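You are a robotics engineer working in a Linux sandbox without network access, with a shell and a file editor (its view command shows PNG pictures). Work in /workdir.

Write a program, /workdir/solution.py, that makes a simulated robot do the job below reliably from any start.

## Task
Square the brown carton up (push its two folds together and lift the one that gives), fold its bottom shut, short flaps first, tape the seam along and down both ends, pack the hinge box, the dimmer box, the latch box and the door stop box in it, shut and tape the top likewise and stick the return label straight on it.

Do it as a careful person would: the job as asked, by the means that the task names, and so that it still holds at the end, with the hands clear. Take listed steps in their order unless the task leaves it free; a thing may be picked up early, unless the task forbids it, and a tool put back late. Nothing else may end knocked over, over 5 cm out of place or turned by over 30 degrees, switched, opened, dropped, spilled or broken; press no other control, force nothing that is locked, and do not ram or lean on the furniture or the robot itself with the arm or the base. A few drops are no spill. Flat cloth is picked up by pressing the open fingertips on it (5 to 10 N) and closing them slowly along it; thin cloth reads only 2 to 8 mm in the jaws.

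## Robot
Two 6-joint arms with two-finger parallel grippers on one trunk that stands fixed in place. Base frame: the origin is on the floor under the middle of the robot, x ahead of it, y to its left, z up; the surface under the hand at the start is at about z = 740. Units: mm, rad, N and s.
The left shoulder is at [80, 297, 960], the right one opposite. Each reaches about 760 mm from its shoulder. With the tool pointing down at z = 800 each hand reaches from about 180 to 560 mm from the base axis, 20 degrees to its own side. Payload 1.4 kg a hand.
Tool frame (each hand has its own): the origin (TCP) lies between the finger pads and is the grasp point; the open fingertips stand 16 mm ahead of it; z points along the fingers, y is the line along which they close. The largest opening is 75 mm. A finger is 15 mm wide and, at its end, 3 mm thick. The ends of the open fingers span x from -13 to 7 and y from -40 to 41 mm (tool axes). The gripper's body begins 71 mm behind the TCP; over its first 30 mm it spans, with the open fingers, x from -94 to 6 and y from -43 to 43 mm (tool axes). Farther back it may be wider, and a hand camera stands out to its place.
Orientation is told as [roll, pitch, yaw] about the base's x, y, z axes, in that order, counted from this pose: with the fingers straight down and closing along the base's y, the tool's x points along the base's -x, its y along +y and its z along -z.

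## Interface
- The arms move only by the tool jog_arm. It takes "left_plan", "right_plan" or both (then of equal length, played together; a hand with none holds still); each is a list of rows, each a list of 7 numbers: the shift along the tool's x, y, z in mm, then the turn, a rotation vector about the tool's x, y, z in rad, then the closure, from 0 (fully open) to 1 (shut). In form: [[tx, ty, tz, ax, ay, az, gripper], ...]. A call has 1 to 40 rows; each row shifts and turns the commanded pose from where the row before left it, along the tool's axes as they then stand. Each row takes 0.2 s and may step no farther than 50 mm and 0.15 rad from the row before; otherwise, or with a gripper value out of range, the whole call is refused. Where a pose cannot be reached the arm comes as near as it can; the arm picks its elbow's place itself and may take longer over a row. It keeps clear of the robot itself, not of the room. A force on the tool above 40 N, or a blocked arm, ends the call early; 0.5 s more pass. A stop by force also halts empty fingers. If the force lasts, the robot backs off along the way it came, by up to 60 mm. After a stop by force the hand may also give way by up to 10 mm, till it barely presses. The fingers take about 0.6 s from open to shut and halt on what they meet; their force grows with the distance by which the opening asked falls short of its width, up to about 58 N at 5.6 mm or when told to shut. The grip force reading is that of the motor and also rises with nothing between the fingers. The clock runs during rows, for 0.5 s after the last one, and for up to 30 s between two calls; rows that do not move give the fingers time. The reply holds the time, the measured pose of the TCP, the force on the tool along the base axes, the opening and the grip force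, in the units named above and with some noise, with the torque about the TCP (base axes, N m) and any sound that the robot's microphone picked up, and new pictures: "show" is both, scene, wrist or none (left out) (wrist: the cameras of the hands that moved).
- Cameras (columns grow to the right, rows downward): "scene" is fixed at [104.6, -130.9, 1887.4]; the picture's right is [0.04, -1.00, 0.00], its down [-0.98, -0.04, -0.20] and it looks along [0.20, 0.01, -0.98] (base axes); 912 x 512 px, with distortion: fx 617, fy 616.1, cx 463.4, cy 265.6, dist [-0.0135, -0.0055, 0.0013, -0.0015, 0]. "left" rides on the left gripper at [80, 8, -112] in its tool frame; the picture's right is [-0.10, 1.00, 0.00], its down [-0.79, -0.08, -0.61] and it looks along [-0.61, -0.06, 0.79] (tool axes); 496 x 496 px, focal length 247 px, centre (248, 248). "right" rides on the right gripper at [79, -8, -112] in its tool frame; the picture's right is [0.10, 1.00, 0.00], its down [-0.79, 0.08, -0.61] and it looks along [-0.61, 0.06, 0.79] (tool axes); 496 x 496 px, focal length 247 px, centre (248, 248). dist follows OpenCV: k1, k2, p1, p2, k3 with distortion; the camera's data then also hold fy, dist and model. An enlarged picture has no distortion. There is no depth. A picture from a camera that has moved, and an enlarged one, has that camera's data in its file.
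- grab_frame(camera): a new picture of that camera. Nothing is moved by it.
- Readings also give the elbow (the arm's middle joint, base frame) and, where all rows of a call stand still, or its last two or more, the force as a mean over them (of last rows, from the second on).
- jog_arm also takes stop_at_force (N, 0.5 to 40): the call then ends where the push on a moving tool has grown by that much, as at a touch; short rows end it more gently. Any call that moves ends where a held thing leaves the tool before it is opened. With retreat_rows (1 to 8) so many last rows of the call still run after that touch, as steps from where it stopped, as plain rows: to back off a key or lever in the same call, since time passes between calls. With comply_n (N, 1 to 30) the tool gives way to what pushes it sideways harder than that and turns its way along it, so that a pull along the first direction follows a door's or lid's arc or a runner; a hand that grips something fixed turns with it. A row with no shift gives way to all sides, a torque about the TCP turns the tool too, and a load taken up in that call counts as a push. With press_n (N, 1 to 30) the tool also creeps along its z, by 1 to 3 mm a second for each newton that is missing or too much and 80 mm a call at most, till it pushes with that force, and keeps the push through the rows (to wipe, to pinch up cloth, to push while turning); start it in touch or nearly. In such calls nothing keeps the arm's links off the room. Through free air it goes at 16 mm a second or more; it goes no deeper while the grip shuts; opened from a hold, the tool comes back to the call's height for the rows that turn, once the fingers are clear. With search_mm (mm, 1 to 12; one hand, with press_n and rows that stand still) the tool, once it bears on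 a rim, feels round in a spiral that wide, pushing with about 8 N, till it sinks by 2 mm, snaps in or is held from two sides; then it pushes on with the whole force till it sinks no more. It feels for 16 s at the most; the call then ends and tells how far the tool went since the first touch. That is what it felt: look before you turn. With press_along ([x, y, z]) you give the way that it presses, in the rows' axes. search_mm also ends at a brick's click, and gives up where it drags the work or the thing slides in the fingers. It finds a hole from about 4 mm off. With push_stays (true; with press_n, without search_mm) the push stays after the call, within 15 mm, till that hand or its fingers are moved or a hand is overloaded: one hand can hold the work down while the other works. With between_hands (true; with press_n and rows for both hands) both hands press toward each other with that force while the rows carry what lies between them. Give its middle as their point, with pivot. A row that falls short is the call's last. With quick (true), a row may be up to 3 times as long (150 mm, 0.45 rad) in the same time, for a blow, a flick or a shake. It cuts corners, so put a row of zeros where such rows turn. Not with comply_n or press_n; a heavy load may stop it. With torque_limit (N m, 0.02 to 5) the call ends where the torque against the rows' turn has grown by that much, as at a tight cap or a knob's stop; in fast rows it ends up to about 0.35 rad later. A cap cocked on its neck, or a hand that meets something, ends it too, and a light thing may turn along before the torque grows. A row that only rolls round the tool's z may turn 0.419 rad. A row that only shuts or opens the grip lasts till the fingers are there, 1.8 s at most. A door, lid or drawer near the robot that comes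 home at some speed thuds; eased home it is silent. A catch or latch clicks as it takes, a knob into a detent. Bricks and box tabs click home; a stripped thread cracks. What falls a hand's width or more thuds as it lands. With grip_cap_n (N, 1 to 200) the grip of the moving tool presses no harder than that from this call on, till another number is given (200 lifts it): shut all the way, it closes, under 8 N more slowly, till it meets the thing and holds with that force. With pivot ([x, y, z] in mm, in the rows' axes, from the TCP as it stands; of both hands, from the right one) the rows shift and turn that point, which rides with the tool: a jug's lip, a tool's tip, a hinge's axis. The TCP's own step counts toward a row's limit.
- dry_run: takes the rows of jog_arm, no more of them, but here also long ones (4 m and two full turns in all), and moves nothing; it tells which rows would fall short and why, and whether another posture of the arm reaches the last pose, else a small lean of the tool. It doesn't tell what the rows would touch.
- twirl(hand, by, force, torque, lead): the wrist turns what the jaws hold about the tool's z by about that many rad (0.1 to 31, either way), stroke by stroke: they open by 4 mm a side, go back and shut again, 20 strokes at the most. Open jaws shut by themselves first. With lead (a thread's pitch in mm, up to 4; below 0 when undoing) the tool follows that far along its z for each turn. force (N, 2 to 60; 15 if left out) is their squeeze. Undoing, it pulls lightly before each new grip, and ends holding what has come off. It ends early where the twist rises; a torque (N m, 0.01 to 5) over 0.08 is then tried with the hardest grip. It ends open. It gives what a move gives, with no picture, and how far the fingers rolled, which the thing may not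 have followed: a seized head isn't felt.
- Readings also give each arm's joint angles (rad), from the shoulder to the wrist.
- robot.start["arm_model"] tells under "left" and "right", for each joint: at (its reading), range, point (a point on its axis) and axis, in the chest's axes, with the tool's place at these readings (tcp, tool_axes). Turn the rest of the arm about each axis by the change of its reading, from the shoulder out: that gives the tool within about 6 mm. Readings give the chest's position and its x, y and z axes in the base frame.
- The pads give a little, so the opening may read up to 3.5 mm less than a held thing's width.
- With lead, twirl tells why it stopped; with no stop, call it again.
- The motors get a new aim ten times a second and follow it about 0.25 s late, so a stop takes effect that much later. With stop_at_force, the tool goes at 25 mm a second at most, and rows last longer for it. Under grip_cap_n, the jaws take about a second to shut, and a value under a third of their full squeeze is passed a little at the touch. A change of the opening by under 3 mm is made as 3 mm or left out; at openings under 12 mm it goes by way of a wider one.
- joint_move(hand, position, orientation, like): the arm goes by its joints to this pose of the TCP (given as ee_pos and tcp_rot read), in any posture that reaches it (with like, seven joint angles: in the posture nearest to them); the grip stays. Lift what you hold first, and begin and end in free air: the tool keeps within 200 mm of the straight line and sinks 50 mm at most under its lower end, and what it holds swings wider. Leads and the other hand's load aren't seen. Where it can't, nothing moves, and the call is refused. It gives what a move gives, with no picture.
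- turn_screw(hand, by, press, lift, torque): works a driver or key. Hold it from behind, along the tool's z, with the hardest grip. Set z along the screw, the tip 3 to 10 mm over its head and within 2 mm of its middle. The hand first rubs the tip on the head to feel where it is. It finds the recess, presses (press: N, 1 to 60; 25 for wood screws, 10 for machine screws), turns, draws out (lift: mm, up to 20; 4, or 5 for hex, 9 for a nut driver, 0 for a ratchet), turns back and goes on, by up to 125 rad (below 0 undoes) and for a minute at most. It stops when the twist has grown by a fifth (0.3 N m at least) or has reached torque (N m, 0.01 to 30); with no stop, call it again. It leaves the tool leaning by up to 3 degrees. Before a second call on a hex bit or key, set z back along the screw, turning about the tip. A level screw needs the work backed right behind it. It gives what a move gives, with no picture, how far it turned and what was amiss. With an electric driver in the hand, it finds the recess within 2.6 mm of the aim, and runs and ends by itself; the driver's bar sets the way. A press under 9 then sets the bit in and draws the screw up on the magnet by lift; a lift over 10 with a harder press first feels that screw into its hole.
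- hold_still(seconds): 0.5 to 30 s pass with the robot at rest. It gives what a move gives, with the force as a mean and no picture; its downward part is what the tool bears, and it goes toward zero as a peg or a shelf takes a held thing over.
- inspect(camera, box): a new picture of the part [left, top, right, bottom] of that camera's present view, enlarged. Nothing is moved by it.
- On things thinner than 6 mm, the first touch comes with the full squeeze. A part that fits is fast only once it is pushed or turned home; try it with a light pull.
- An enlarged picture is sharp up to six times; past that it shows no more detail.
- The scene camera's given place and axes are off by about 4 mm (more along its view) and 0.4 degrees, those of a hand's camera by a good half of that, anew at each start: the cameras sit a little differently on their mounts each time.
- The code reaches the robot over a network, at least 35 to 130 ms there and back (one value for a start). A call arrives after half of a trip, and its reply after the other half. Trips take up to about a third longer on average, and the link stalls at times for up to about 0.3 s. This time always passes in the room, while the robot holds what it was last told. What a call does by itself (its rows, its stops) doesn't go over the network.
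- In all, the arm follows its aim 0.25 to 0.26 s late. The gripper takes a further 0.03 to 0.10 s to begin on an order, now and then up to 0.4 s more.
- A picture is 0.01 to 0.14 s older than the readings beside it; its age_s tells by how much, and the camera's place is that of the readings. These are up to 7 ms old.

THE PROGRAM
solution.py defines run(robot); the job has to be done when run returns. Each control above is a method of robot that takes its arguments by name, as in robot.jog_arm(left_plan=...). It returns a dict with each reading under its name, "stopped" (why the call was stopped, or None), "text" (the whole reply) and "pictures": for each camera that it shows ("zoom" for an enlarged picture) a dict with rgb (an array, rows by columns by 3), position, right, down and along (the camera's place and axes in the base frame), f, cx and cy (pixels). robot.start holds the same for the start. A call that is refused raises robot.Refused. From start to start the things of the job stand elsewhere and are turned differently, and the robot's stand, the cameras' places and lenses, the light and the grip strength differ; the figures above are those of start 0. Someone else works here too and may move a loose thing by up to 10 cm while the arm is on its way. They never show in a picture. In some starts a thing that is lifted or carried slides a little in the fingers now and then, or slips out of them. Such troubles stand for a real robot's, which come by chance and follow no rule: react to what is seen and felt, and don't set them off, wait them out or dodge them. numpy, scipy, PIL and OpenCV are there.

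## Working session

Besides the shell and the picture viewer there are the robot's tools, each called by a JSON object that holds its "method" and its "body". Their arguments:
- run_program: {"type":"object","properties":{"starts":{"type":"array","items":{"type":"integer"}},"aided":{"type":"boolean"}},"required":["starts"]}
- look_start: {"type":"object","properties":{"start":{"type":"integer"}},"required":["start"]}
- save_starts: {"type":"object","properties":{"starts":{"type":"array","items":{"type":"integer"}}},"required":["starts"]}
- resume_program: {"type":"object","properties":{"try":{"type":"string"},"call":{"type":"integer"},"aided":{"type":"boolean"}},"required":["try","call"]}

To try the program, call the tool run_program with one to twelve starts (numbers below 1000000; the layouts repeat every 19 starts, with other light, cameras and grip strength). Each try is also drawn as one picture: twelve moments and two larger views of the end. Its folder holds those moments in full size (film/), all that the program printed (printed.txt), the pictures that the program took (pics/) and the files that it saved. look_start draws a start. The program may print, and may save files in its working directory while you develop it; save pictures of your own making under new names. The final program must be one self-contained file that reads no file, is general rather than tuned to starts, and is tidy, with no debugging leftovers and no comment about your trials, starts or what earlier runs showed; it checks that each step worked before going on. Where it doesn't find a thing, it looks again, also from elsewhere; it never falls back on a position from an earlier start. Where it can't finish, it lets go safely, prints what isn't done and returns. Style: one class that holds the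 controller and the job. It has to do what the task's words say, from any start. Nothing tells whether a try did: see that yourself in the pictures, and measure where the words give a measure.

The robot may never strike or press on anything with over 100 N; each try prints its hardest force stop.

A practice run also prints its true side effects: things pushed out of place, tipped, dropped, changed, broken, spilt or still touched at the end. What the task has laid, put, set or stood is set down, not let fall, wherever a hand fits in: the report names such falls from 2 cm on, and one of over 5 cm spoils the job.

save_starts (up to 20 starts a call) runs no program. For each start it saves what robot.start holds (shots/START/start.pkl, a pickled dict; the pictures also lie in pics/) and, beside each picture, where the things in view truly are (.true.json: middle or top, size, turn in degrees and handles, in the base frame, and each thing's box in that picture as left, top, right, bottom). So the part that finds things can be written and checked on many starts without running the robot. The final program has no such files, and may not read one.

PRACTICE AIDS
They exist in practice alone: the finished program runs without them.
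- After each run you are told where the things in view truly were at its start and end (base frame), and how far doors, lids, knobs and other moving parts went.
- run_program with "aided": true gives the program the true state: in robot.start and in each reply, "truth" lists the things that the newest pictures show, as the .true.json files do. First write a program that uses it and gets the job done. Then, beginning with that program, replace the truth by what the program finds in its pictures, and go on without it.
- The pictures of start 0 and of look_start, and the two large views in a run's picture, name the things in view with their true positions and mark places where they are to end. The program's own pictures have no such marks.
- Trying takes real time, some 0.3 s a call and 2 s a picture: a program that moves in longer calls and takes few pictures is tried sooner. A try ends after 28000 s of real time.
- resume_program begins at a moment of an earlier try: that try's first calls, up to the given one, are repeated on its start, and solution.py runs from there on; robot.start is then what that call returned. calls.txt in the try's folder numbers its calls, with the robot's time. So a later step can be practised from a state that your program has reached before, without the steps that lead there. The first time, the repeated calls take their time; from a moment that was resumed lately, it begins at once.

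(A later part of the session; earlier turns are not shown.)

{"method": "run_program", "body": {"starts": [1000,1001,1002,1003,1004,1005,1006,1007,1008,1009]}}

```text
start 1000: the program ran to its end; ended at 1095 s after 844 calls; force stops 0; side effects: none; picture: runs/107_start1000/film.png
truly, at the start (base frame, mm): brown carton middle [405.0, 134.0, 742.0], turned -94.0 degrees; hinge box middle [249.0, 319.0, 754.0], turned -92.0 degrees; brown carton inside top [360.0, 137.0, 828.0], turned -94.0 degrees; dimmer box middle [340.0, 334.0, 759.0], turned -106.0 degrees; latch box middle [455.0, 304.0, 756.0], turned -171.0 degrees; door stop box middle [622.0, 338.0, 757.0], turned 82.0 degrees; return label middle [547.0, -427.0, 815.0], turned -80.0 degrees; brown carton back bottom flap middle [300.0, -29.0, 752.0], turned to 0.0 degrees (shut 90.0, open 0.0); brown carton back wall middle [393.0, -36.0, 752.0], turned to 178.0 degrees (shut 90.0, open 0.0); brown carton left bottom flap middle [318.0, 175.0, 749.0], turned to 0.0 degrees (shut 90.0, open 0.0); brown carton front bottom flap middle [311.0, 140.0, 742.0], turned to 0.0 degrees (shut 90.0, open 0.0); brown carton left wall middle [407.0, 169.0, 749.0], turned to 2.0 degrees (shut 90.0, open 0.0); brown carton back top flap middle [487.0, -42.0, 752.0], turned to 0.0 degrees (shut 90.0, open 0.0); brown carton left top flap middle [497.0, 163.0, 749.0], turned to 0.0 degrees (shut 90.0, open 0.0); brown carton front top flap middle [499.0, 127.0, 742.0], turned to 0.0 degrees (shut 90.0, open 0.0); red tape gun middle [473.0, -257.0, 769.0], turned -1.0 degrees
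truly, at the end (base frame, mm): brown carton middle [439.0, 66.0, 792.0], turned 6.0 degrees; return label middle [454.0, -64.0, 845.0], turned -83.0 degrees; brown carton back top flap middle [456.0, -64.0, 843.0], turned to 90.2 degrees (shut 90.0, open 0.0); brown carton left top flap middle [372.0, -29.0, 839.0], turned to 90.0 degrees (shut 90.0, open 0.0); brown carton back wall middle [460.0, -107.0, 792.0], turned to 90.7 degrees (shut 90.0, open 0.0); red tape gun middle [481.0, -257.0, 769.0], turned -1.0 degrees; brown carton front top flap middle [444.0, 23.0, 843.0], turned to 90.2 degrees (shut 90.0, open 0.0); brown carton left wall middle [329.0, -34.0, 792.0], turned to 89.3 degrees (shut 90.0, open 0.0); brown carton right top flap middle [528.0, -12.0, 839.0], turned to 90.0 degrees (shut 90.0, open 0.0); brown carton back bottom flap middle [456.0, -64.0, 742.0], turned to 90.0 degrees (shut 90.0, open 0.0); brown carton left bottom flap middle [372.0, -29.0, 745.0], turned to 89.7 degrees (shut 90.0, open 0.0); label feeder middle [573.0, -422.0, 777.0], turned -80.0 degrees; brown carton right wall middle [571.0, -7.0, 792.0], turned to 89.3 degrees (shut 90.0, open 0.0)
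truly, parts that move: brown carton back bottom flap turns from 90 (shut) to 0 (open) degrees: 0 at the start, -22 to 90.3 on the way, 90 at the end; brown carton back wall turns from 90 (shut) to 0 (open) degrees: 178 at the start, 45 to 178 on the way, 90.7 at the end; brown carton left bottom flap turns from 90 (shut) to 0 (open) degrees: 0 at the start, -0.3 to 139.8 on the way, 89.7 at the end; brown carton front bottom flap turns from 90 (shut) to 0 (open) degrees: 0 at the start, -24.1 to 90.3 on the way, 90 at the end; brown carton left wall turns from 90 (shut) to 0 (open) degrees: 2 at the start, 2 to 135 on the way, 89.3 at the end; brown carton back top flap turns from 90 (shut) to 0 (open) degrees: 0 at the start, -16.9 to 90.3 on the way, 90.2 at the end; brown carton left top flap turns from 90 (shut) to 0 (open) degrees: 0 at the start, -0.6 to 127.5 on the way, 90 at the end; brown carton front top flap turns from 90 (shut) to 0 (open) degrees: 0 at the start, -15.9 to 90.3 on the way, 90.2 at the end
The carton is packed, taped and labelled.

start 1001: the program ran to its end; ended at 1152 s after 886 calls; force stops 0; side effects: none; picture: runs/107_start1001/film.png
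truly, at the start (base frame, mm): brown carton middle [424.0, 59.0, 742.0], turned -86.0 degrees; hinge box middle [300.0, 309.0, 754.0], turned 86.0 degrees; brown carton inside top [380.0, 56.0, 828.0], turned -86.0 degrees; dimmer box middle [612.0, 132.0, 759.0], turned 130.0 degrees; latch box middle [483.0, 252.0, 756.0], turned 34.0 degrees; door stop box middle [603.0, 367.0, 757.0], turned 108.0 degrees; return label middle [563.0, -457.0, 815.0], turned -86.0 degrees; brown carton back bottom flap middle [343.0, -118.0, 752.0], turned to 0.0 degrees (shut 90.0, open 0.0); brown carton right bottom flap middle [350.0, -152.0, 745.0], turned to -0.0 degrees (shut 90.0, open 0.0); brown carton front bottom flap middle [330.0, 52.0, 742.0], turned to 0.0 degrees (shut 90.0, open 0.0); brown carton left bottom flap middle [332.0, 87.0, 749.0], turned to 0.0 degrees (shut 90.0, open 0.0); brown carton back wall middle [437.0, -111.0, 752.0], turned to 178.0 degrees (shut 90.0, open 0.0); brown carton left wall middle [421.0, 94.0, 749.0], turned to 2.0 degrees (shut 90.0, open 0.0); brown carton right wall middle [439.0, -146.0, 745.0], turned to 2.0 degrees (shut 90.0, open 0.0); brown carton left top flap middle [511.0, 101.0, 749.0], turned to 0.0 degrees (shut 90.0, open 0.0); brown carton back top flap middle [530.0, -104.0, 752.0], turned to 0.0 degrees (shut 90.0, open 0.0)
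truly, at the end (base frame, mm): brown carton middle [444.0, 63.0, 792.0], turned 7.0 degrees; dimmer box middle [396.0, 7.0, 766.0], turned 6.0 degrees; return label middle [462.0, -64.0, 845.0], turned -83.0 degrees; brown carton back top flap middle [461.0, -66.0, 843.0], turned to 90.2 degrees (shut 90.0, open 0.0); brown carton back wall middle [466.0, -109.0, 792.0], turned to 90.8 degrees (shut 90.0, open 0.0); red tape gun middle [476.0, -331.0, 769.0], turned 6.0 degrees; brown carton left top flap middle [377.0, -31.0, 839.0], turned to 89.9 degrees (shut 90.0, open 0.0); brown carton front top flap middle [449.0, 20.0, 843.0], turned to 90.2 degrees (shut 90.0, open 0.0); brown carton left wall middle [334.0, -37.0, 792.0], turned to 89.2 degrees (shut 90.0, open 0.0); brown carton right top flap middle [533.0, -14.0, 839.0], turned to 90.0 degrees (shut 90.0, open 0.0); brown carton back bottom flap middle [461.0, -66.0, 742.0], turned to 90.0 degrees (shut 90.0, open 0.0); label feeder middle [589.0, -455.0, 777.0], turned -86.0 degrees; brown carton right wall middle [576.0, -9.0, 792.0], turned to 89.2 degrees (shut 90.0, open 0.0)
truly, parts that move: brown carton back bottom flap turns from 90 (shut) to 0 (open) degrees: 0 at the start, -18.3 to 90.3 on the way, 90 at the end; brown carton right bottom flap turns from 90 (shut) to 0 (open) degrees: -0 at the start, -0.3 to 135.2 on the way, 89.7 at the end; brown carton front bottom flap turns from 90 (shut) to 0 (open) degrees: 0 at the start, -23.4 to 90.3 on the way, 90 at the end; brown carton left bottom flap turns from 90 (shut) to 0 (open) degrees: 0 at the start, 0 to 139.6 on the way, 89.7 at the end; brown carton back wall turns from 90 (shut) to 0 (open) degrees: 178 at the start, 45 to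 178 on the way, 90.8 at the end; brown carton left wall turns from 90 (shut) to 0 (open) degrees: 2 at the start, 2 to 135 on the way, 89.2 at the end; brown carton right wall turns from 90 (shut) to 0 (open) degrees: 2 at the start, 2 to 135 on the way, 89.2 at the end; brown carton left top flap turns from 90 (shut) to 0 (open) degrees: 0 at the start, -0.8 to 127.9 on the way, 89.9 at the end
While packing, the hinge box was missed.
While packing, the dimmer box slipped out.
The carton is packed, taped and labelled.

start 1002: the program ran to its end; ended at 1043 s after 805 calls; force stops 0; side effects: none; picture: runs/107_start1002/film.png
truly, at the start (base frame, mm): brown carton middle [443.0, 131.0, 742.0], turned -82.0 degrees; hinge box middle [277.0, 312.0, 754.0], turned -115.0 degrees; brown carton inside top [399.0, 124.0, 828.0], turned -82.0 degrees; dimmer box middle [263.0, 446.0, 759.0], turned 176.0 degrees; latch box middle [388.0, 373.0, 756.0], turned 89.0 degrees; door stop box middle [538.0, 406.0, 757.0], turned 36.0 degrees; return label middle [380.0, -447.0, 815.0], turned -71.0 degrees; brown carton back bottom flap middle [375.0, -51.0, 752.0], turned to 0.0 degrees (shut 90.0, open 0.0); brown carton front bottom flap middle [350.0, 117.0, 742.0], turned to 0.0 degrees (shut 90.0, open 0.0); brown carton right bottom flap middle [384.0, -85.0, 745.0], turned to -0.0 degrees (shut 90.0, open 0.0); brown carton left bottom flap middle [349.0, 152.0, 749.0], turned to 0.0 degrees (shut 90.0, open 0.0); brown carton back wall middle [468.0, -37.0, 752.0], turned to 178.0 degrees (shut 90.0, open 0.0); brown carton right wall middle [473.0, -72.0, 745.0], turned to 2.0 degrees (shut 90.0, open 0.0); brown carton left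 wall middle [438.0, 165.0, 749.0], turned to 2.0 degrees (shut 90.0, open 0.0); brown carton back top flap middle [561.0, -24.0, 752.0], turned to 0.0 degrees (shut 90.0, open 0.0); brown carton left top flap middle [527.0, 179.0, 749.0], turned to 0.0 degrees (shut 90.0, open 0.0)
truly, at the end (base frame, mm): brown carton middle [433.0, 80.0, 792.0], turned 9.0 degrees; return label middle [454.0, -49.0, 845.0], turned -81.0 degrees; brown carton left top flap middle [370.0, -17.0, 839.0], turned to 90.0 degrees (shut 90.0, open 0.0); brown carton back top flap middle [456.0, -48.0, 843.0], turned to 90.2 degrees (shut 90.0, open 0.0); brown carton left wall middle [327.0, -25.0, 792.0], turned to 89.2 degrees (shut 90.0, open 0.0); brown carton back wall middle [462.0, -91.0, 792.0], turned to 90.8 degrees (shut 90.0, open 0.0); red tape gun middle [410.0, -263.0, 769.0], turned -2.0 degrees; brown carton front top flap middle [440.0, 38.0, 843.0], turned to 90.2 degrees (shut 90.0, open 0.0); brown carton left bottom flap middle [370.0, -17.0, 745.0], turned to 89.7 degrees (shut 90.0, open 0.0); brown carton right top flap middle [525.0, 6.0, 839.0], turned to 90.0 degrees (shut 90.0, open 0.0); label feeder middle [405.0, -439.0, 777.0], turned -71.0 degrees; brown carton right wall middle [568.0, 14.0, 792.0], turned to 89.2 degrees (shut 90.0, open 0.0)
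truly, parts that move: brown carton back bottom flap turns from 90 (shut) to 0 (open) degrees: 0 at the start, -17.8 to 90.3 on the way, 90 at the end; brown carton front bottom flap turns from 90 (shut) to 0 (open) degrees: 0 at the start, -23.9 to 90.3 on the way, 90 at the end; brown carton right bottom flap turns from 90 (shut) to 0 (open) degrees: -0 at the start, -0.3 to 134.6 on the way, 89.7 at the end; brown carton left bottom flap turns from 90 (shut) to 0 (open) degrees: 0 at the start, -0.1 to 136.7 on the way, 89.7 at the end; brown carton back wall turns from 90 (shut) to 0 (open) degrees: 178 at the start, 45 to 178 on the way, 90.8 at the end; brown carton right wall turns from 90 (shut) to 0 (open) degrees: 2 at the start, 2 to 135 on the way, 89.2 at the end; brown carton left wall turns from 90 (shut) to 0 (open) degrees: 2 at the start, 2 to 135 on the way, 89.2 at the end; brown carton back top flap turns from 90 (shut) to 0 (open) degrees: 0 at the start, -16.5 to 90.3 on the way, 90.2 at the end
The carton is packed, taped and labelled.

start 1003: the program ran to its end; ended at 1075 s after 855 calls; force stops 0; side effects: none; picture: runs/107_start1003/film.png
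truly, at the start (base frame, mm): hinge box middle [397.0, 365.0, 754.0], turned -91.0 degrees; brown carton inside top [461.0, 145.0, 828.0], turned -90.0 degrees; dimmer box middle [484.0, 365.0, 759.0], turned -92.0 degrees; latch box middle [571.0, 364.0, 756.0], turned -88.0 degrees; door stop box middle [715.0, 397.0, 757.0], turned 93.0 degrees; return label middle [603.0, -381.0, 815.0], turned -90.0 degrees; brown carton back bottom flap middle [411.0, -25.0, 752.0], turned to 0.0 degrees (shut 90.0, open 0.0); brown carton right bottom flap middle [415.0, -60.0, 745.0], turned to -0.0 degrees (shut 90.0, open 0.0); brown carton front bottom flap middle [412.0, 145.0, 742.0], turned to 0.0 degrees (shut 90.0, open 0.0); brown carton back wall middle [505.0, -25.0, 752.0], turned to 178.0 degrees (shut 90.0, open 0.0); brown carton right wall middle [505.0, -61.0, 745.0], turned to 2.0 degrees (shut 90.0, open 0.0); brown carton left bottom flap middle [416.0, 180.0, 749.0], turned to 0.0 degrees (shut 90.0, open 0.0); brown carton left wall middle [506.0, 180.0, 749.0], turned to 2.0 degrees (shut 90.0, open 0.0); brown carton back top flap middle [599.0, -26.0, 752.0], turned to 0.0 degrees (shut 90.0, open 0.0); brown carton right top flap middle [595.0, -61.0, 745.0], turned to -0.0 degrees (shut 90.0, open 0.0); red tape gun middle [523.0, -246.0, 769.0], turned 2.0 degrees
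truly, at the end (base frame, mm): brown carton middle [476.0, 66.0, 792.0], turned 7.0 degrees; return label middle [494.0, -63.0, 845.0], turned -83.0 degrees; brown carton front top flap middle [481.0, 23.0, 843.0], turned to 90.2 degrees (shut 90.0, open 0.0); brown carton left top flap middle [409.0, -28.0, 839.0], turned to 90.0 degrees (shut 90.0, open 0.0); brown carton back top flap middle [493.0, -63.0, 843.0], turned to 90.2 degrees (shut 90.0, open 0.0); brown carton left wall middle [366.0, -34.0, 792.0], turned to 89.1 degrees (shut 90.0, open 0.0); brown carton back wall middle [498.0, -106.0, 792.0], turned to 90.9 degrees (shut 90.0, open 0.0); red tape gun middle [530.0, -247.0, 769.0], turned 2.0 degrees; brown carton right top flap middle [565.0, -11.0, 839.0], turned to 90.0 degrees (shut 90.0, open 0.0); brown carton left bottom flap middle [409.0, -28.0, 745.0], turned to 89.7 degrees (shut 90.0, open 0.0); brown carton back bottom flap middle [493.0, -63.0, 742.0], turned to 90.0 degrees (shut 90.0, open 0.0); label feeder middle [629.0, -381.0, 777.0], turned -90.0 degrees; brown carton right wall middle [608.0, -6.0, 792.0], turned to 89.1 degrees (shut 90.0, open 0.0)
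truly, parts that move: brown carton back bottom flap turns from 90 (shut) to 0 (open) degrees: 0 at the start, -18.3 to 90.3 on the way, 90 at the end; brown carton right bottom flap turns from 90 (shut) to 0 (open) degrees: -0 at the start, -0.2 to 135.4 on the way, 89.7 at the end; brown carton front bottom flap turns from 90 (shut) to 0 (open) degrees: 0 at the start, -24.2 to 90.3 on the way, 90 at the end; brown carton back wall turns from 90 (shut) to 0 (open) degrees: 178 at the start, 45 to 178 on the way, 90.9 at the end; brown carton right wall turns from 90 (shut) to 0 (open) degrees: 2 at the start, 2 to 135 on the way, 89.1 at the end; brown carton left bottom flap turns from 90 (shut) to 0 (open) degrees: 0 at the start, -0.4 to 141.6 on the way, 89.7 at the end; brown carton left wall turns from 90 (shut) to 0 (open) degrees: 2 at the start, 2 to 135 on the way, 89.1 at the end; brown carton back top flap turns from 90 (shut) to 0 (open) degrees: 0 at the start, -23.9 to 90.3 on the way, 90.2 at the end
The carton is packed, taped and labelled.

start 1004: the program ran to its end; ended at 1093 s after 795 calls; force stops 1, the hardest at 40 N; side effects: none; picture: runs/107_start1004/film.png
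truly, at the start (base frame, mm): brown carton middle [418.0, 138.0, 742.0], turned -84.0 degrees; hinge box middle [262.0, 372.0, 754.0], turned -76.0 degrees; brown carton inside top [374.0, 134.0, 828.0], turned -84.0 degrees; dimmer box middle [367.0, 340.0, 759.0], turned -88.0 degrees; latch box middle [456.0, 361.0, 756.0], turned -104.0 degrees; door stop box middle [537.0, 331.0, 757.0], turned 77.0 degrees; return label middle [325.0, -447.0, 815.0], turned -115.0 degrees; brown carton back bottom flap middle [342.0, -40.0, 752.0], turned to 0.0 degrees (shut 90.0, open 0.0); brown carton right bottom flap middle [350.0, -75.0, 745.0], turned to -0.0 degrees (shut 90.0, open 0.0); brown carton front bottom flap middle [325.0, 129.0, 742.0], turned to 0.0 degrees (shut 90.0, open 0.0); brown carton back wall middle [435.0, -31.0, 752.0], turned to 178.0 degrees (shut 90.0, open 0.0); brown carton left bottom flap middle [325.0, 164.0, 749.0], turned to 0.0 degrees (shut 90.0, open 0.0); brown carton right wall middle [439.0, -66.0, 745.0], turned to 2.0 degrees (shut 90.0, open 0.0); brown carton left wall middle [415.0, 173.0, 749.0], turned to 2.0 degrees (shut 90.0, open 0.0); brown carton back top flap middle [529.0, -22.0, 752.0], turned to 0.0 degrees (shut 90.0, open 0.0); brown carton right top flap middle [529.0, -57.0, 745.0], turned to -0.0 degrees (shut 90.0, open 0.0)
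truly, at the end (base frame, mm): brown carton middle [449.0, 65.0, 792.0], turned 7.0 degrees; latch box middle [417.0, -62.0, 763.0], turned 5.0 degrees; return label middle [466.0, -67.0, 845.0], turned -83.0 degrees; brown carton left top flap middle [384.0, -31.0, 839.0], turned to 90.0 degrees (shut 90.0, open 0.0); brown carton left wall middle [341.0, -37.0, 792.0], turned to 89.2 degrees (shut 90.0, open 0.0); brown carton back top flap middle [468.0, -64.0, 843.0], turned to 90.2 degrees (shut 90.0, open 0.0); brown carton back wall middle [474.0, -107.0, 792.0], turned to 90.8 degrees (shut 90.0, open 0.0); brown carton front top flap middle [455.0, 22.0, 843.0], turned to 90.2 degrees (shut 90.0, open 0.0); red tape gun middle [411.0, -279.0, 769.0], turned -11.0 degrees; brown carton left bottom flap middle [384.0, -31.0, 745.0], turned to 89.7 degrees (shut 90.0, open 0.0); brown carton right top flap middle [540.0, -12.0, 839.0], turned to 90.0 degrees (shut 90.0, open 0.0); label feeder middle [348.0, -458.0, 777.0], turned -115.0 degrees; brown carton right wall middle [582.0, -6.0, 792.0], turned to 89.2 degrees (shut 90.0, open 0.0)
truly, parts that move: brown carton back bottom flap turns from 90 (shut) to 0 (open) degrees: 0 at the start, -18 to 90.3 on the way, 90 at the end; brown carton right bottom flap turns from 90 (shut) to 0 (open) degrees: -0 at the start, -0.7 to 135.5 on the way, 89.7 at the end; brown carton front bottom flap turns from 90 (shut) to 0 (open) degrees: 0 at the start, -23.7 to 90.3 on the way, 90 at the end; brown carton back wall turns from 90 (shut) to 0 (open) degrees: 178 at the start, 45 to 178 on the way, 90.8 at the end; brown carton left bottom flap turns from 90 (shut) to 0 (open) degrees: 0 at the start, -0.4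 to 140.4 on the way, 89.7 at the end; brown carton right wall turns from 90 (shut) to 0 (open) degrees: 2 at the start, 2 to 135 on the way, 89.2 at the end; brown carton left wall turns from 90 (shut) to 0 (open) degrees: 2 at the start, 2 to 135 on the way, 89.2 at the end; brown carton back top flap turns from 90 (shut) to 0 (open) degrees: 0 at the start, -16.5 to 90.3 on the way, 90.2 at the end
While standing the carton up, a hand met too much resistance.
The carton is packed, taped and labelled.

start 1005: the program ran to its end; ended at 1114 s after 865 calls; force stops 0; side effects: none; picture: runs/107_start1005/film.png
truly, at the start (base frame, mm): brown carton middle [451.0, 72.0, 742.0], turned -82.0 degrees; hinge box middle [363.0, 297.0, 754.0], turned 87.0 degrees; brown carton inside top [407.0, 65.0, 828.0], turned -82.0 degrees; dimmer box middle [371.0, 443.0, 759.0], turned 97.0 degrees; latch box middle [559.0, 368.0, 756.0], turned 10.0 degrees; door stop box middle [737.0, 332.0, 757.0], turned -80.0 degrees; return label middle [535.0, -480.0, 815.0], turned -90.0 degrees; brown carton left bottom flap middle [357.0, 94.0, 749.0], turned to 0.0 degrees (shut 90.0, open 0.0); red tape gun middle [432.0, -290.0, 769.0], turned 4.0 degrees; brown carton left wall middle [446.0, 106.0, 749.0], turned to 2.0 degrees (shut 90.0, open 0.0); brown carton front bottom flap middle [358.0, 58.0, 742.0], turned to 0.0 degrees (shut 90.0, open 0.0); brown carton left top flap middle [535.0, 119.0, 749.0], turned to 0.0 degrees (shut 90.0, open 0.0); label feeder middle [561.0, -480.0, 777.0], turned -90.0 degrees; brown carton right bottom flap middle [391.0, -144.0, 745.0], turned to -0.0 degrees (shut 90.0, open 0.0); brown carton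 back bottom flap middle [382.0, -110.0, 752.0], turned to 0.0 degrees (shut 90.0, open 0.0); brown carton back wall middle [475.0, -96.0, 752.0], turned to 178.0 degrees (shut 90.0, open 0.0)
truly, at the end (base frame, mm): brown carton middle [438.0, 46.0, 792.0], turned 5.0 degrees; return label middle [451.0, -84.0, 845.0], turned -85.0 degrees; brown carton back top flap middle [451.0, -84.0, 843.0], turned to 90.2 degrees (shut 90.0, open 0.0); brown carton left top flap middle [368.0, -46.0, 839.0], turned to 90.0 degrees (shut 90.0, open 0.0); red tape gun middle [440.0, -292.0, 769.0], turned 4.0 degrees; brown carton back wall middle [455.0, -127.0, 792.0], turned to 90.9 degrees (shut 90.0, open 0.0); brown carton front top flap middle [442.0, 3.0, 843.0], turned to 90.2 degrees (shut 90.0, open 0.0); brown carton left wall middle [325.0, -50.0, 792.0], turned to 89.1 degrees (shut 90.0, open 0.0); brown carton left bottom flap middle [368.0, -46.0, 745.0], turned to 89.7 degrees (shut 90.0, open 0.0); brown carton back bottom flap middle [451.0, -84.0, 742.0], turned to 90.0 degrees (shut 90.0, open 0.0); label feeder middle [561.0, -480.0, 777.0], turned -90.0 degrees; brown carton right wall middle [568.0, -30.0, 792.0], turned to 89.1 degrees (shut 90.0, open 0.0)
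truly, parts that move: brown carton left bottom flap turns from 90 (shut) to 0 (open) degrees: 0 at the start, -0.6 to 139.7 on the way, 89.7 at the end; brown carton left wall turns from 90 (shut) to 0 (open) degrees: 2 at the start, 2 to 135 on the way, 89.1 at the end; brown carton front bottom flap turns from 90 (shut) to 0 (open) degrees: 0 at the start, -24.1 to 90.3 on the way, 90 at the end; brown carton left top flap turns from 90 (shut) to 0 (open) degrees: 0 at the start, -0.9 to 127.4 on the way, 90 at the end; brown carton right bottom flap turns from 90 (shut) to 0 (open) degrees: -0 at the start, -0.8 to 132.3 on the way, 89.7 at the end; brown carton back bottom flap turns from 90 (shut) to 0 (open) degrees: 0 at the start, -17.1 to 90.3 on the way, 90 at the end; brown carton back wall turns from 90 (shut) to 0 (open) degrees: 178 at the start, 45 to 178 on the way, 90.9 at the end; brown carton right top flap turns from 90 (shut) to 0 (open) degrees: -0 at the start, -2.3 to 128 on the way, 90 at the end
While packing, the dimmer box slipped out.
The carton is packed, taped and labelled.

start 1006: the program ran to its end; ended at 686 s after 520 calls; force stops 0; side effects: none; picture: runs/107_start1006/film.png
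truly, at the start (base frame, mm): hinge box middle [347.0, 65.0, 754.0], turned -134.0 degrees; brown carton inside top [243.0, -140.0, 828.0], turned -133.0 degrees; dimmer box middle [461.0, -278.0, 759.0], turned -146.0 degrees; latch box middle [417.0, 6.0, 756.0], turned -101.0 degrees; door stop box middle [578.0, -145.0, 757.0], turned 43.0 degrees; return label middle [-12.0, -621.0, 815.0], turned -133.0 degrees; brown carton left top flap middle [365.0, -207.0, 749.0], turned to 0.0 degrees (shut 90.0, open 0.0); brown carton front top flap middle [344.0, -235.0, 742.0], turned to 0.0 degrees (shut 90.0, open 0.0); leaflet middle [475.0, -476.0, 873.0], turned -133.0 degrees; brown carton back top flap middle [228.0, -359.0, 752.0], turned to 0.0 degrees (shut 90.0, open 0.0); brown carton left wall middle [300.0, -145.0, 749.0], turned to 2.0 degrees (shut 90.0, open 0.0); brown carton back wall middle [159.0, -295.0, 752.0], turned to 178.0 degrees (shut 90.0, open 0.0); brown carton left bottom flap middle [235.0, -84.0, 749.0], turned to 0.0 degrees (shut 90.0, open 0.0); brown carton front bottom flap middle [208.0, -107.0, 742.0], turned to 0.0 degrees (shut 90.0, open 0.0); brown carton back bottom flap middle [91.0, -230.0, 752.0], turned to 0.0 degrees (shut 90.0, open 0.0); red tape gun middle [21.0, -468.0, 769.0], turned -41.0 degrees
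truly, at the end (base frame, mm): brown carton middle [409.0, -17.0, 742.0], turned -101.0 degrees; hinge box middle [134.0, -733.0, 754.0], turned 99.0 degrees; dimmer box middle [228.0, -643.0, 759.0], turned 115.0 degrees; latch box middle [220.0, -805.0, 756.0], turned 66.0 degrees; door stop box middle [72.0, -827.0, 757.0], turned -50.0 degrees; return label middle [-12.0, -621.0, 815.0], turned -133.0 degrees; red tape gun middle [6.0, -516.0, 769.0], turned 2.0 degrees; label feeder middle [7.0, -639.0, 777.0], turned -133.0 degrees; brown carton back bottom flap middle [312.0, -21.0, 914.0], turned to 0.0 degrees (shut 90.0, open 0.0); brown carton left bottom flap middle [343.0, 109.0, 828.0], turned to -0.0 degrees (shut 90.0, open 0.0); brown carton back wall middle [404.0, -39.0, 914.0], turned to 97.8 degrees (shut 90.0, open 0.0); leaflet middle [475.0, -476.0, 873.0], turned -133.0 degrees; brown carton left wall middle [431.0, 91.0, 828.0], turned to 82.2 degrees (shut 90.0, open 0.0); brown carton back top flap middle [496.0, -58.0, 914.0], turned to 0.4 degrees (shut 90.0, open 0.0); brown carton right bottom flap middle [294.0, -130.0, 827.0], turned to -0.0 degrees (shut 90.0, open 0.0); brown carton front bottom flap middle [317.0, 2.0, 742.0], turned to 0.1 degrees (shut 90.0, open 0.0)
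truly, parts that move: brown carton left top flap turns from 90 (shut) to 0 (open) degrees: 0 at the start, 0 to 0 on the way, -0 at the end; brown carton front top flap turns from 90 (shut) to 0 (open) degrees: 0 at the start, 0 to 0.4 on the way, 0.4 at the end; brown carton back top flap turns from 90 (shut) to 0 (open) degrees: 0 at the start, 0 to 0.4 on the way, 0.4 at the end; brown carton left wall turns from 90 (shut) to 0 (open) degrees: 2 at the start, 2 to 135 on the way, 82.2 at the end; brown carton back wall turns from 90 (shut) to 0 (open) degrees: 178 at the start, 45 to 178 on the way, 97.8 at the end; brown carton left bottom flap turns from 90 (shut) to 0 (open) degrees: 0 at the start, 0 to 0 on the way, -0 at the end; brown carton front bottom flap turns from 90 (shut) to 0 (open) degrees: 0 at the start, 0 to 0.1 on the way, 0.1 at the end; brown carton back bottom flap turns from 90 (shut) to 0 (open) degrees: 0 at the start, 0 to 0 on the way, 0 at the end
While moving the tape gun, the gun was moved.
While moving the tape gun, the gun was moved.
While moving the tape gun, the gun was moved.
While moving the tape gun, the gun was moved.
Stopped: moving the tape gun did not succeed. Not done: standing it bottom up; shutting and taping the bottom; turning it over; packing the boxes; shutting and taping the top; putting the tape gun back; sticking the label on.
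While clearing up, moving the tape gun did not succeed.

start 1007: the program ran to its end; ended at 1272 s after 920 calls; force stops 0; side effects: none; picture: runs/107_start1007/film.png
truly, at the start (base frame, mm): brown carton middle [248.0, 116.0, 742.0], turned -84.0 degrees; hinge box middle [212.0, 306.0, 754.0], turned -147.0 degrees; brown carton inside top [204.0, 111.0, 828.0], turned -84.0 degrees; dimmer box middle [343.0, 360.0, 759.0], turned -47.0 degrees; latch box middle [533.0, 53.0, 756.0], turned 119.0 degrees; door stop box middle [477.0, 191.0, 757.0], turned -150.0 degrees; return label middle [315.0, -545.0, 815.0], turned -67.0 degrees; brown carton back wall middle [266.0, -53.0, 752.0], turned to 178.0 degrees (shut 90.0, open 0.0); brown carton back top flap middle [359.0, -44.0, 752.0], turned to 0.0 degrees (shut 90.0, open 0.0); brown carton back bottom flap middle [172.0, -63.0, 752.0], turned to 0.0 degrees (shut 90.0, open 0.0); brown carton front top flap middle [341.0, 125.0, 742.0], turned to 0.0 degrees (shut 90.0, open 0.0); brown carton left wall middle [244.0, 151.0, 749.0], turned to 2.0 degrees (shut 90.0, open 0.0); brown carton front bottom flap middle [155.0, 106.0, 742.0], turned to 0.0 degrees (shut 90.0, open 0.0); brown carton left top flap middle [334.0, 160.0, 749.0], turned to 0.0 degrees (shut 90.0, open 0.0); brown carton left bottom flap middle [155.0, 141.0, 749.0], turned to 0.0 degrees (shut 90.0, open 0.0); red tape gun middle [380.0, -359.0, 769.0], turned 3.0 degrees
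truly, at the end (base frame, mm): brown carton middle [445.0, 58.0, 792.0], turned 8.0 degrees; return label middle [462.0, -71.0, 845.0], turned -82.0 degrees; brown carton back top flap middle [465.0, -71.0, 843.0], turned to 90.2 degrees (shut 90.0, open 0.0); red tape gun middle [387.0, -361.0, 769.0], turned 3.0 degrees; brown carton left top flap middle [380.0, -38.0, 839.0], turned to 89.9 degrees (shut 90.0, open 0.0); brown carton back wall middle [471.0, -113.0, 792.0], turned to 90.9 degrees (shut 90.0, open 0.0); brown carton front top flap middle [451.0, 16.0, 843.0], turned to 90.1 degrees (shut 90.0, open 0.0); brown carton left wall middle [337.0, -44.0, 792.0], turned to 89.1 degrees (shut 90.0, open 0.0); brown carton right top flap middle [536.0, -17.0, 839.0], turned to 89.9 degrees (shut 90.0, open 0.0); brown carton left bottom flap middle [380.0, -38.0, 745.0], turned to 89.7 degrees (shut 90.0, open 0.0); label feeder middle [339.0, -535.0, 777.0], turned -67.0 degrees; brown carton right wall middle [579.0, -11.0, 792.0], turned to 89.1 degrees (shut 90.0, open 0.0)
truly, parts that move: brown carton back wall turns from 90 (shut) to 0 (open) degrees: 178 at the start, 45 to 178 on the way, 90.9 at the end; brown carton back top flap turns from 90 (shut) to 0 (open) degrees: 0 at the start, -16.7 to 90.3 on the way, 90.2 at the end; brown carton back bottom flap turns from 90 (shut) to 0 (open) degrees: 0 at the start, -22.6 to 90.3 on the way, 90 at the end; brown carton front top flap turns from 90 (shut) to 0 (open) degrees: 0 at the start, -17.1 to 90.3 on the way, 90.1 at the end; brown carton left wall turns from 90 (shut) to 0 (open) degrees: 2 at the start, 2 to 135 on the way, 89.1 at the end; brown carton front bottom flap turns from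 90 (shut) to 0 (open) degrees: 0 at the start, -23.7 to 90.3 on the way, 90 at the end; brown carton left top flap turns from 90 (shut) to 0 (open) degrees: 0 at the start, -0.2 to 125.4 on the way, 89.9 at the end; brown carton left bottom flap turns from 90 (shut) to 0 (open) degrees: 0 at the start, 0 to 135.5 on the way, 89.7 at the end
While shutting and taping, the carton was moved.
The carton is packed, taped and labelled.

start 1008: the program ran to its end; ended at 1124 s after 854 calls; force stops 0; side effects: none; picture: runs/107_start1008/film.png
truly, at the start (base frame, mm): brown carton middle [363.0, 109.0, 742.0], turned -73.0 degrees; hinge box middle [378.0, 297.0, 754.0], turned -175.0 degrees; brown carton inside top [320.0, 96.0, 828.0], turned -73.0 degrees; dimmer box middle [314.0, 411.0, 759.0], turned 138.0 degrees; latch box middle [612.0, 282.0, 756.0], turned -78.0 degrees; door stop box middle [457.0, 453.0, 757.0], turned -34.0 degrees; return label middle [436.0, -440.0, 815.0], turned -78.0 degrees; brown carton back bottom flap middle [322.0, -81.0, 752.0], turned to 0.0 degrees (shut 90.0, open 0.0); brown carton front bottom flap middle [273.0, 82.0, 742.0], turned to 0.0 degrees (shut 90.0, open 0.0); brown carton left bottom flap middle [267.0, 117.0, 749.0], turned to 0.0 degrees (shut 90.0, open 0.0); brown carton right bottom flap middle [335.0, -114.0, 745.0], turned to -0.0 degrees (shut 90.0, open 0.0); brown carton back wall middle [412.0, -54.0, 752.0], turned to 178.0 degrees (shut 90.0, open 0.0); brown carton left wall middle [353.0, 142.0, 749.0], turned to 2.0 degrees (shut 90.0, open 0.0); brown carton right wall middle [422.0, -88.0, 745.0], turned to 2.0 degrees (shut 90.0, open 0.0); brown carton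 back top flap middle [502.0, -28.0, 752.0], turned to 0.0 degrees (shut 90.0, open 0.0); brown carton front top flap middle [453.0, 135.0, 742.0], turned to 0.0 degrees (shut 90.0, open 0.0)
truly, at the end (base frame, mm): brown carton middle [435.0, 73.0, 792.0], turned 7.0 degrees; return label middle [452.0, -55.0, 846.0], turned -82.0 degrees; brown carton left top flap middle [369.0, -23.0, 839.0], turned to 90.0 degrees (shut 90.0, open 0.0); brown carton front top flap middle [440.0, 30.0, 843.0], turned to 90.2 degrees (shut 90.0, open 0.0); brown carton back top flap middle [454.0, -56.0, 843.0], turned to 90.2 degrees (shut 90.0, open 0.0); brown carton left wall middle [326.0, -29.0, 792.0], turned to 89.2 degrees (shut 90.0, open 0.0); brown carton back wall middle [460.0, -99.0, 792.0], turned to 90.8 degrees (shut 90.0, open 0.0); label feeder middle [462.0, -435.0, 777.0], turned -78.0 degrees; red tape gun middle [512.0, -228.0, 769.0], turned 5.0 degrees; brown carton back bottom flap middle [454.0, -56.0, 742.0], turned to 90.0 degrees (shut 90.0, open 0.0); brown carton right top flap middle [525.0, -3.0, 839.0], turned to 90.0 degrees (shut 90.0, open 0.0); brown carton right wall middle [568.0, 3.0, 792.0], turned to 89.2 degrees (shut 90.0, open 0.0)
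truly, parts that move: brown carton back bottom flap turns from 90 (shut) to 0 (open) degrees: 0 at the start, -16.9 to 90.3 on the way, 90 at the end; brown carton front bottom flap turns from 90 (shut) to 0 (open) degrees: 0 at the start, -23.4 to 90.3 on the way, 90 at the end; brown carton left bottom flap turns from 90 (shut) to 0 (open) degrees: 0 at the start, 0 to 138.2 on the way, 89.7 at the end; brown carton right bottom flap turns from 90 (shut) to 0 (open) degrees: -0 at the start, -0.8 to 140.2 on the way, 89.7 at the end; brown carton back wall turns from 90 (shut) to 0 (open) degrees: 178 at the start, 45 to 178 on the way, 90.8 at the end; brown carton left wall turns from 90 (shut) to 0 (open) degrees: 2 at the start, 2 to 135 on the way, 89.2 at the end; brown carton right wall turns from 90 (shut) to 0 (open) degrees: 2 at the start, 2 to 135 on the way, 89.2 at the end; brown carton back top flap turns from 90 (shut) to 0 (open) degrees: 0 at the start, -16.3 to 90.3 on the way, 90.2 at the end
While packing, the left arm was stopped on its way.
While packing, the latch box slipped out.
The carton is packed, taped and labelled.

start 1009: the program ran to its end; ended at 1100 s after 811 calls; force stops 0; side effects: none; picture: runs/107_start1009/film.png
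truly, at the start (base frame, mm): brown carton middle [524.0, 267.0, 742.0], turned -93.0 degrees; hinge box middle [350.0, 395.0, 754.0], turned 94.0 degrees; brown carton inside top [479.0, 269.0, 828.0], turned -93.0 degrees; dimmer box middle [431.0, 543.0, 759.0], turned 0.0 degrees; latch box middle [686.0, 470.0, 756.0], turned -144.0 degrees; door stop box middle [557.0, 471.0, 757.0], turned -9.0 degrees; return label middle [524.0, -342.0, 815.0], turned -77.0 degrees; brown carton right bottom flap middle [424.0, 67.0, 745.0], turned to -0.0 degrees (shut 90.0, open 0.0); brown carton back bottom flap middle [421.0, 102.0, 752.0], turned to 0.0 degrees (shut 90.0, open 0.0); brown carton back wall middle [515.0, 97.0, 752.0], turned to 178.0 degrees (shut 90.0, open 0.0); brown carton front bottom flap middle [430.0, 272.0, 742.0], turned to 0.0 degrees (shut 90.0, open 0.0); red tape gun middle [519.0, -145.0, 769.0], turned 7.0 degrees; brown carton left bottom flap middle [436.0, 307.0, 749.0], turned to 0.0 degrees (shut 90.0, open 0.0); brown carton back top flap middle [609.0, 93.0, 752.0], turned to 0.0 degrees (shut 90.0, open 0.0); brown carton left wall middle [526.0, 302.0, 749.0], turned to 2.0 degrees (shut 90.0, open 0.0)
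truly, at the end (base frame, mm): brown carton middle [437.0, 108.0, 792.0], turned 10.0 degrees; return label middle [458.0, -19.0, 845.0], turned -79.0 degrees; brown carton front top flap middle [445.0, 66.0, 843.0], turned to 90.2 degrees (shut 90.0, open 0.0); brown carton back top flap middle [462.0, -20.0, 843.0], turned to 90.2 degrees (shut 90.0, open 0.0); brown carton left top flap middle [376.0, 10.0, 839.0], turned to 90.0 degrees (shut 90.0, open 0.0); brown carton back wall middle [469.0, -63.0, 792.0], turned to 90.9 degrees (shut 90.0, open 0.0); label feeder middle [549.0, -336.0, 777.0], turned -77.0 degrees; brown carton left wall middle [333.0, 2.0, 792.0], turned to 89.1 degrees (shut 90.0, open 0.0); red tape gun middle [524.0, -143.0, 769.0], turned 7.0 degrees; brown carton right top flap middle [531.0, 36.0, 839.0], turned to 90.0 degrees (shut 90.0, open 0.0); brown carton left bottom flap middle [376.0, 10.0, 745.0], turned to 89.7 degrees (shut 90.0, open 0.0); brown carton right wall middle [573.0, 43.0, 792.0], turned to 89.1 degrees (shut 90.0, open 0.0)
truly, parts that move: brown carton right bottom flap turns from 90 (shut) to 0 (open) degrees: -0 at the start, -0.6 to 132.5 on the way, 89.7 at the end; brown carton back bottom flap turns from 90 (shut) to 0 (open) degrees: 0 at the start, -18.4 to 90.3 on the way, 90 at the end; brown carton back wall turns from 90 (shut) to 0 (open) degrees: 178 at the start, 45 to 178 on the way, 90.9 at the end; brown carton front bottom flap turns from 90 (shut) to 0 (open) degrees: 0 at the start, -31 to 90.3 on the way, 90 at the end; brown carton left bottom flap turns from 90 (shut) to 0 (open) degrees: 0 at the start, -0.1 to 138.5 on the way, 89.7 at the end; brown carton back top flap turns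 from 90 (shut) to 0 (open) degrees: 0 at the start, -23.8 to 90.3 on the way, 90.2 at the end; brown carton left wall turns from 90 (shut) to 0 (open) degrees: 2 at the start, 2 to 135 on the way, 89.1 at the end; brown carton left top flap turns from 90 (shut) to 0 (open) degrees: 0 at the start, -0.6 to 128.1 on the way, 90 at the end
The carton is packed, taped and labelled.
```

```bash
cd /workdir && cp solution.py dev/banked_107.py && ls runs/107_start1006 && ls runs/107_start1006/pics | wc -l && tail -60 runs/107_start1006/calls.txt | cut -c1-160
```

```text
calls.txt
film
film.png
pics
printed.txt
solution.py
296
461 635.4 s jog_arm
462 636.2 s jog_arm
463 637.0 s jog_arm
464 637.8 s jog_arm
465 638.5 s jog_arm
466 639.3 s jog_arm
467 640.1 s jog_arm
468 640.9 s jog_arm
469 641.7 s jog_arm
470 642.5 s jog_arm
471 643.3 s jog_arm
472 645.5 s jog_arm
473 645.5 s inspect
474 645.6 s inspect
475 648.2 s jog_arm
476 648.3 s inspect
477 648.4 s inspect
478 649.8 s jog_arm
479 650.8 s jog_arm
480 652.1 s jog_arm
481 653.2 s jog_arm
482 654.1 s jog_arm
483 654.9 s jog_arm
484 655.7 s jog_arm
485 656.5 s jog_arm
486 657.3 s jog_arm
487 658.1 s jog_arm
488 658.9 s jog_arm
489 659.7 s jog_arm
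490 660.5 s jog_arm
491 661.2 s jog_arm
492 662.0 s jog_arm
493 662.8 s jog_arm
494 663.6 s jog_arm
495 665.8 s jog_arm
496 665.9 s inspect
497 666.1 s inspect
498 668.6 s jog_arm
499 668.7 s inspect
500 668.8 s inspect
501 670.2 s jog_arm
502 671.2 s jog_arm
503 672.5 s jog_arm
504 673.5 s jog_arm
505 674.3 s jog_arm
506 675.1 s jog_arm
507 675.9 s jog_arm
508 676.6 s jog_arm
509 677.4 s jog_arm
510 678.2 s jog_arm
511 679.0 s jog_arm
512 679.8 s jog_arm
513 680.6 s jog_arm
514 681.4 s jog_arm
515 682.2 s jog_arm
516 683.0 s jog_arm
517 683.8 s jog_arm
518 686.0 s jog_arm
519 686.1 s inspect
520 686.2 s inspect
```

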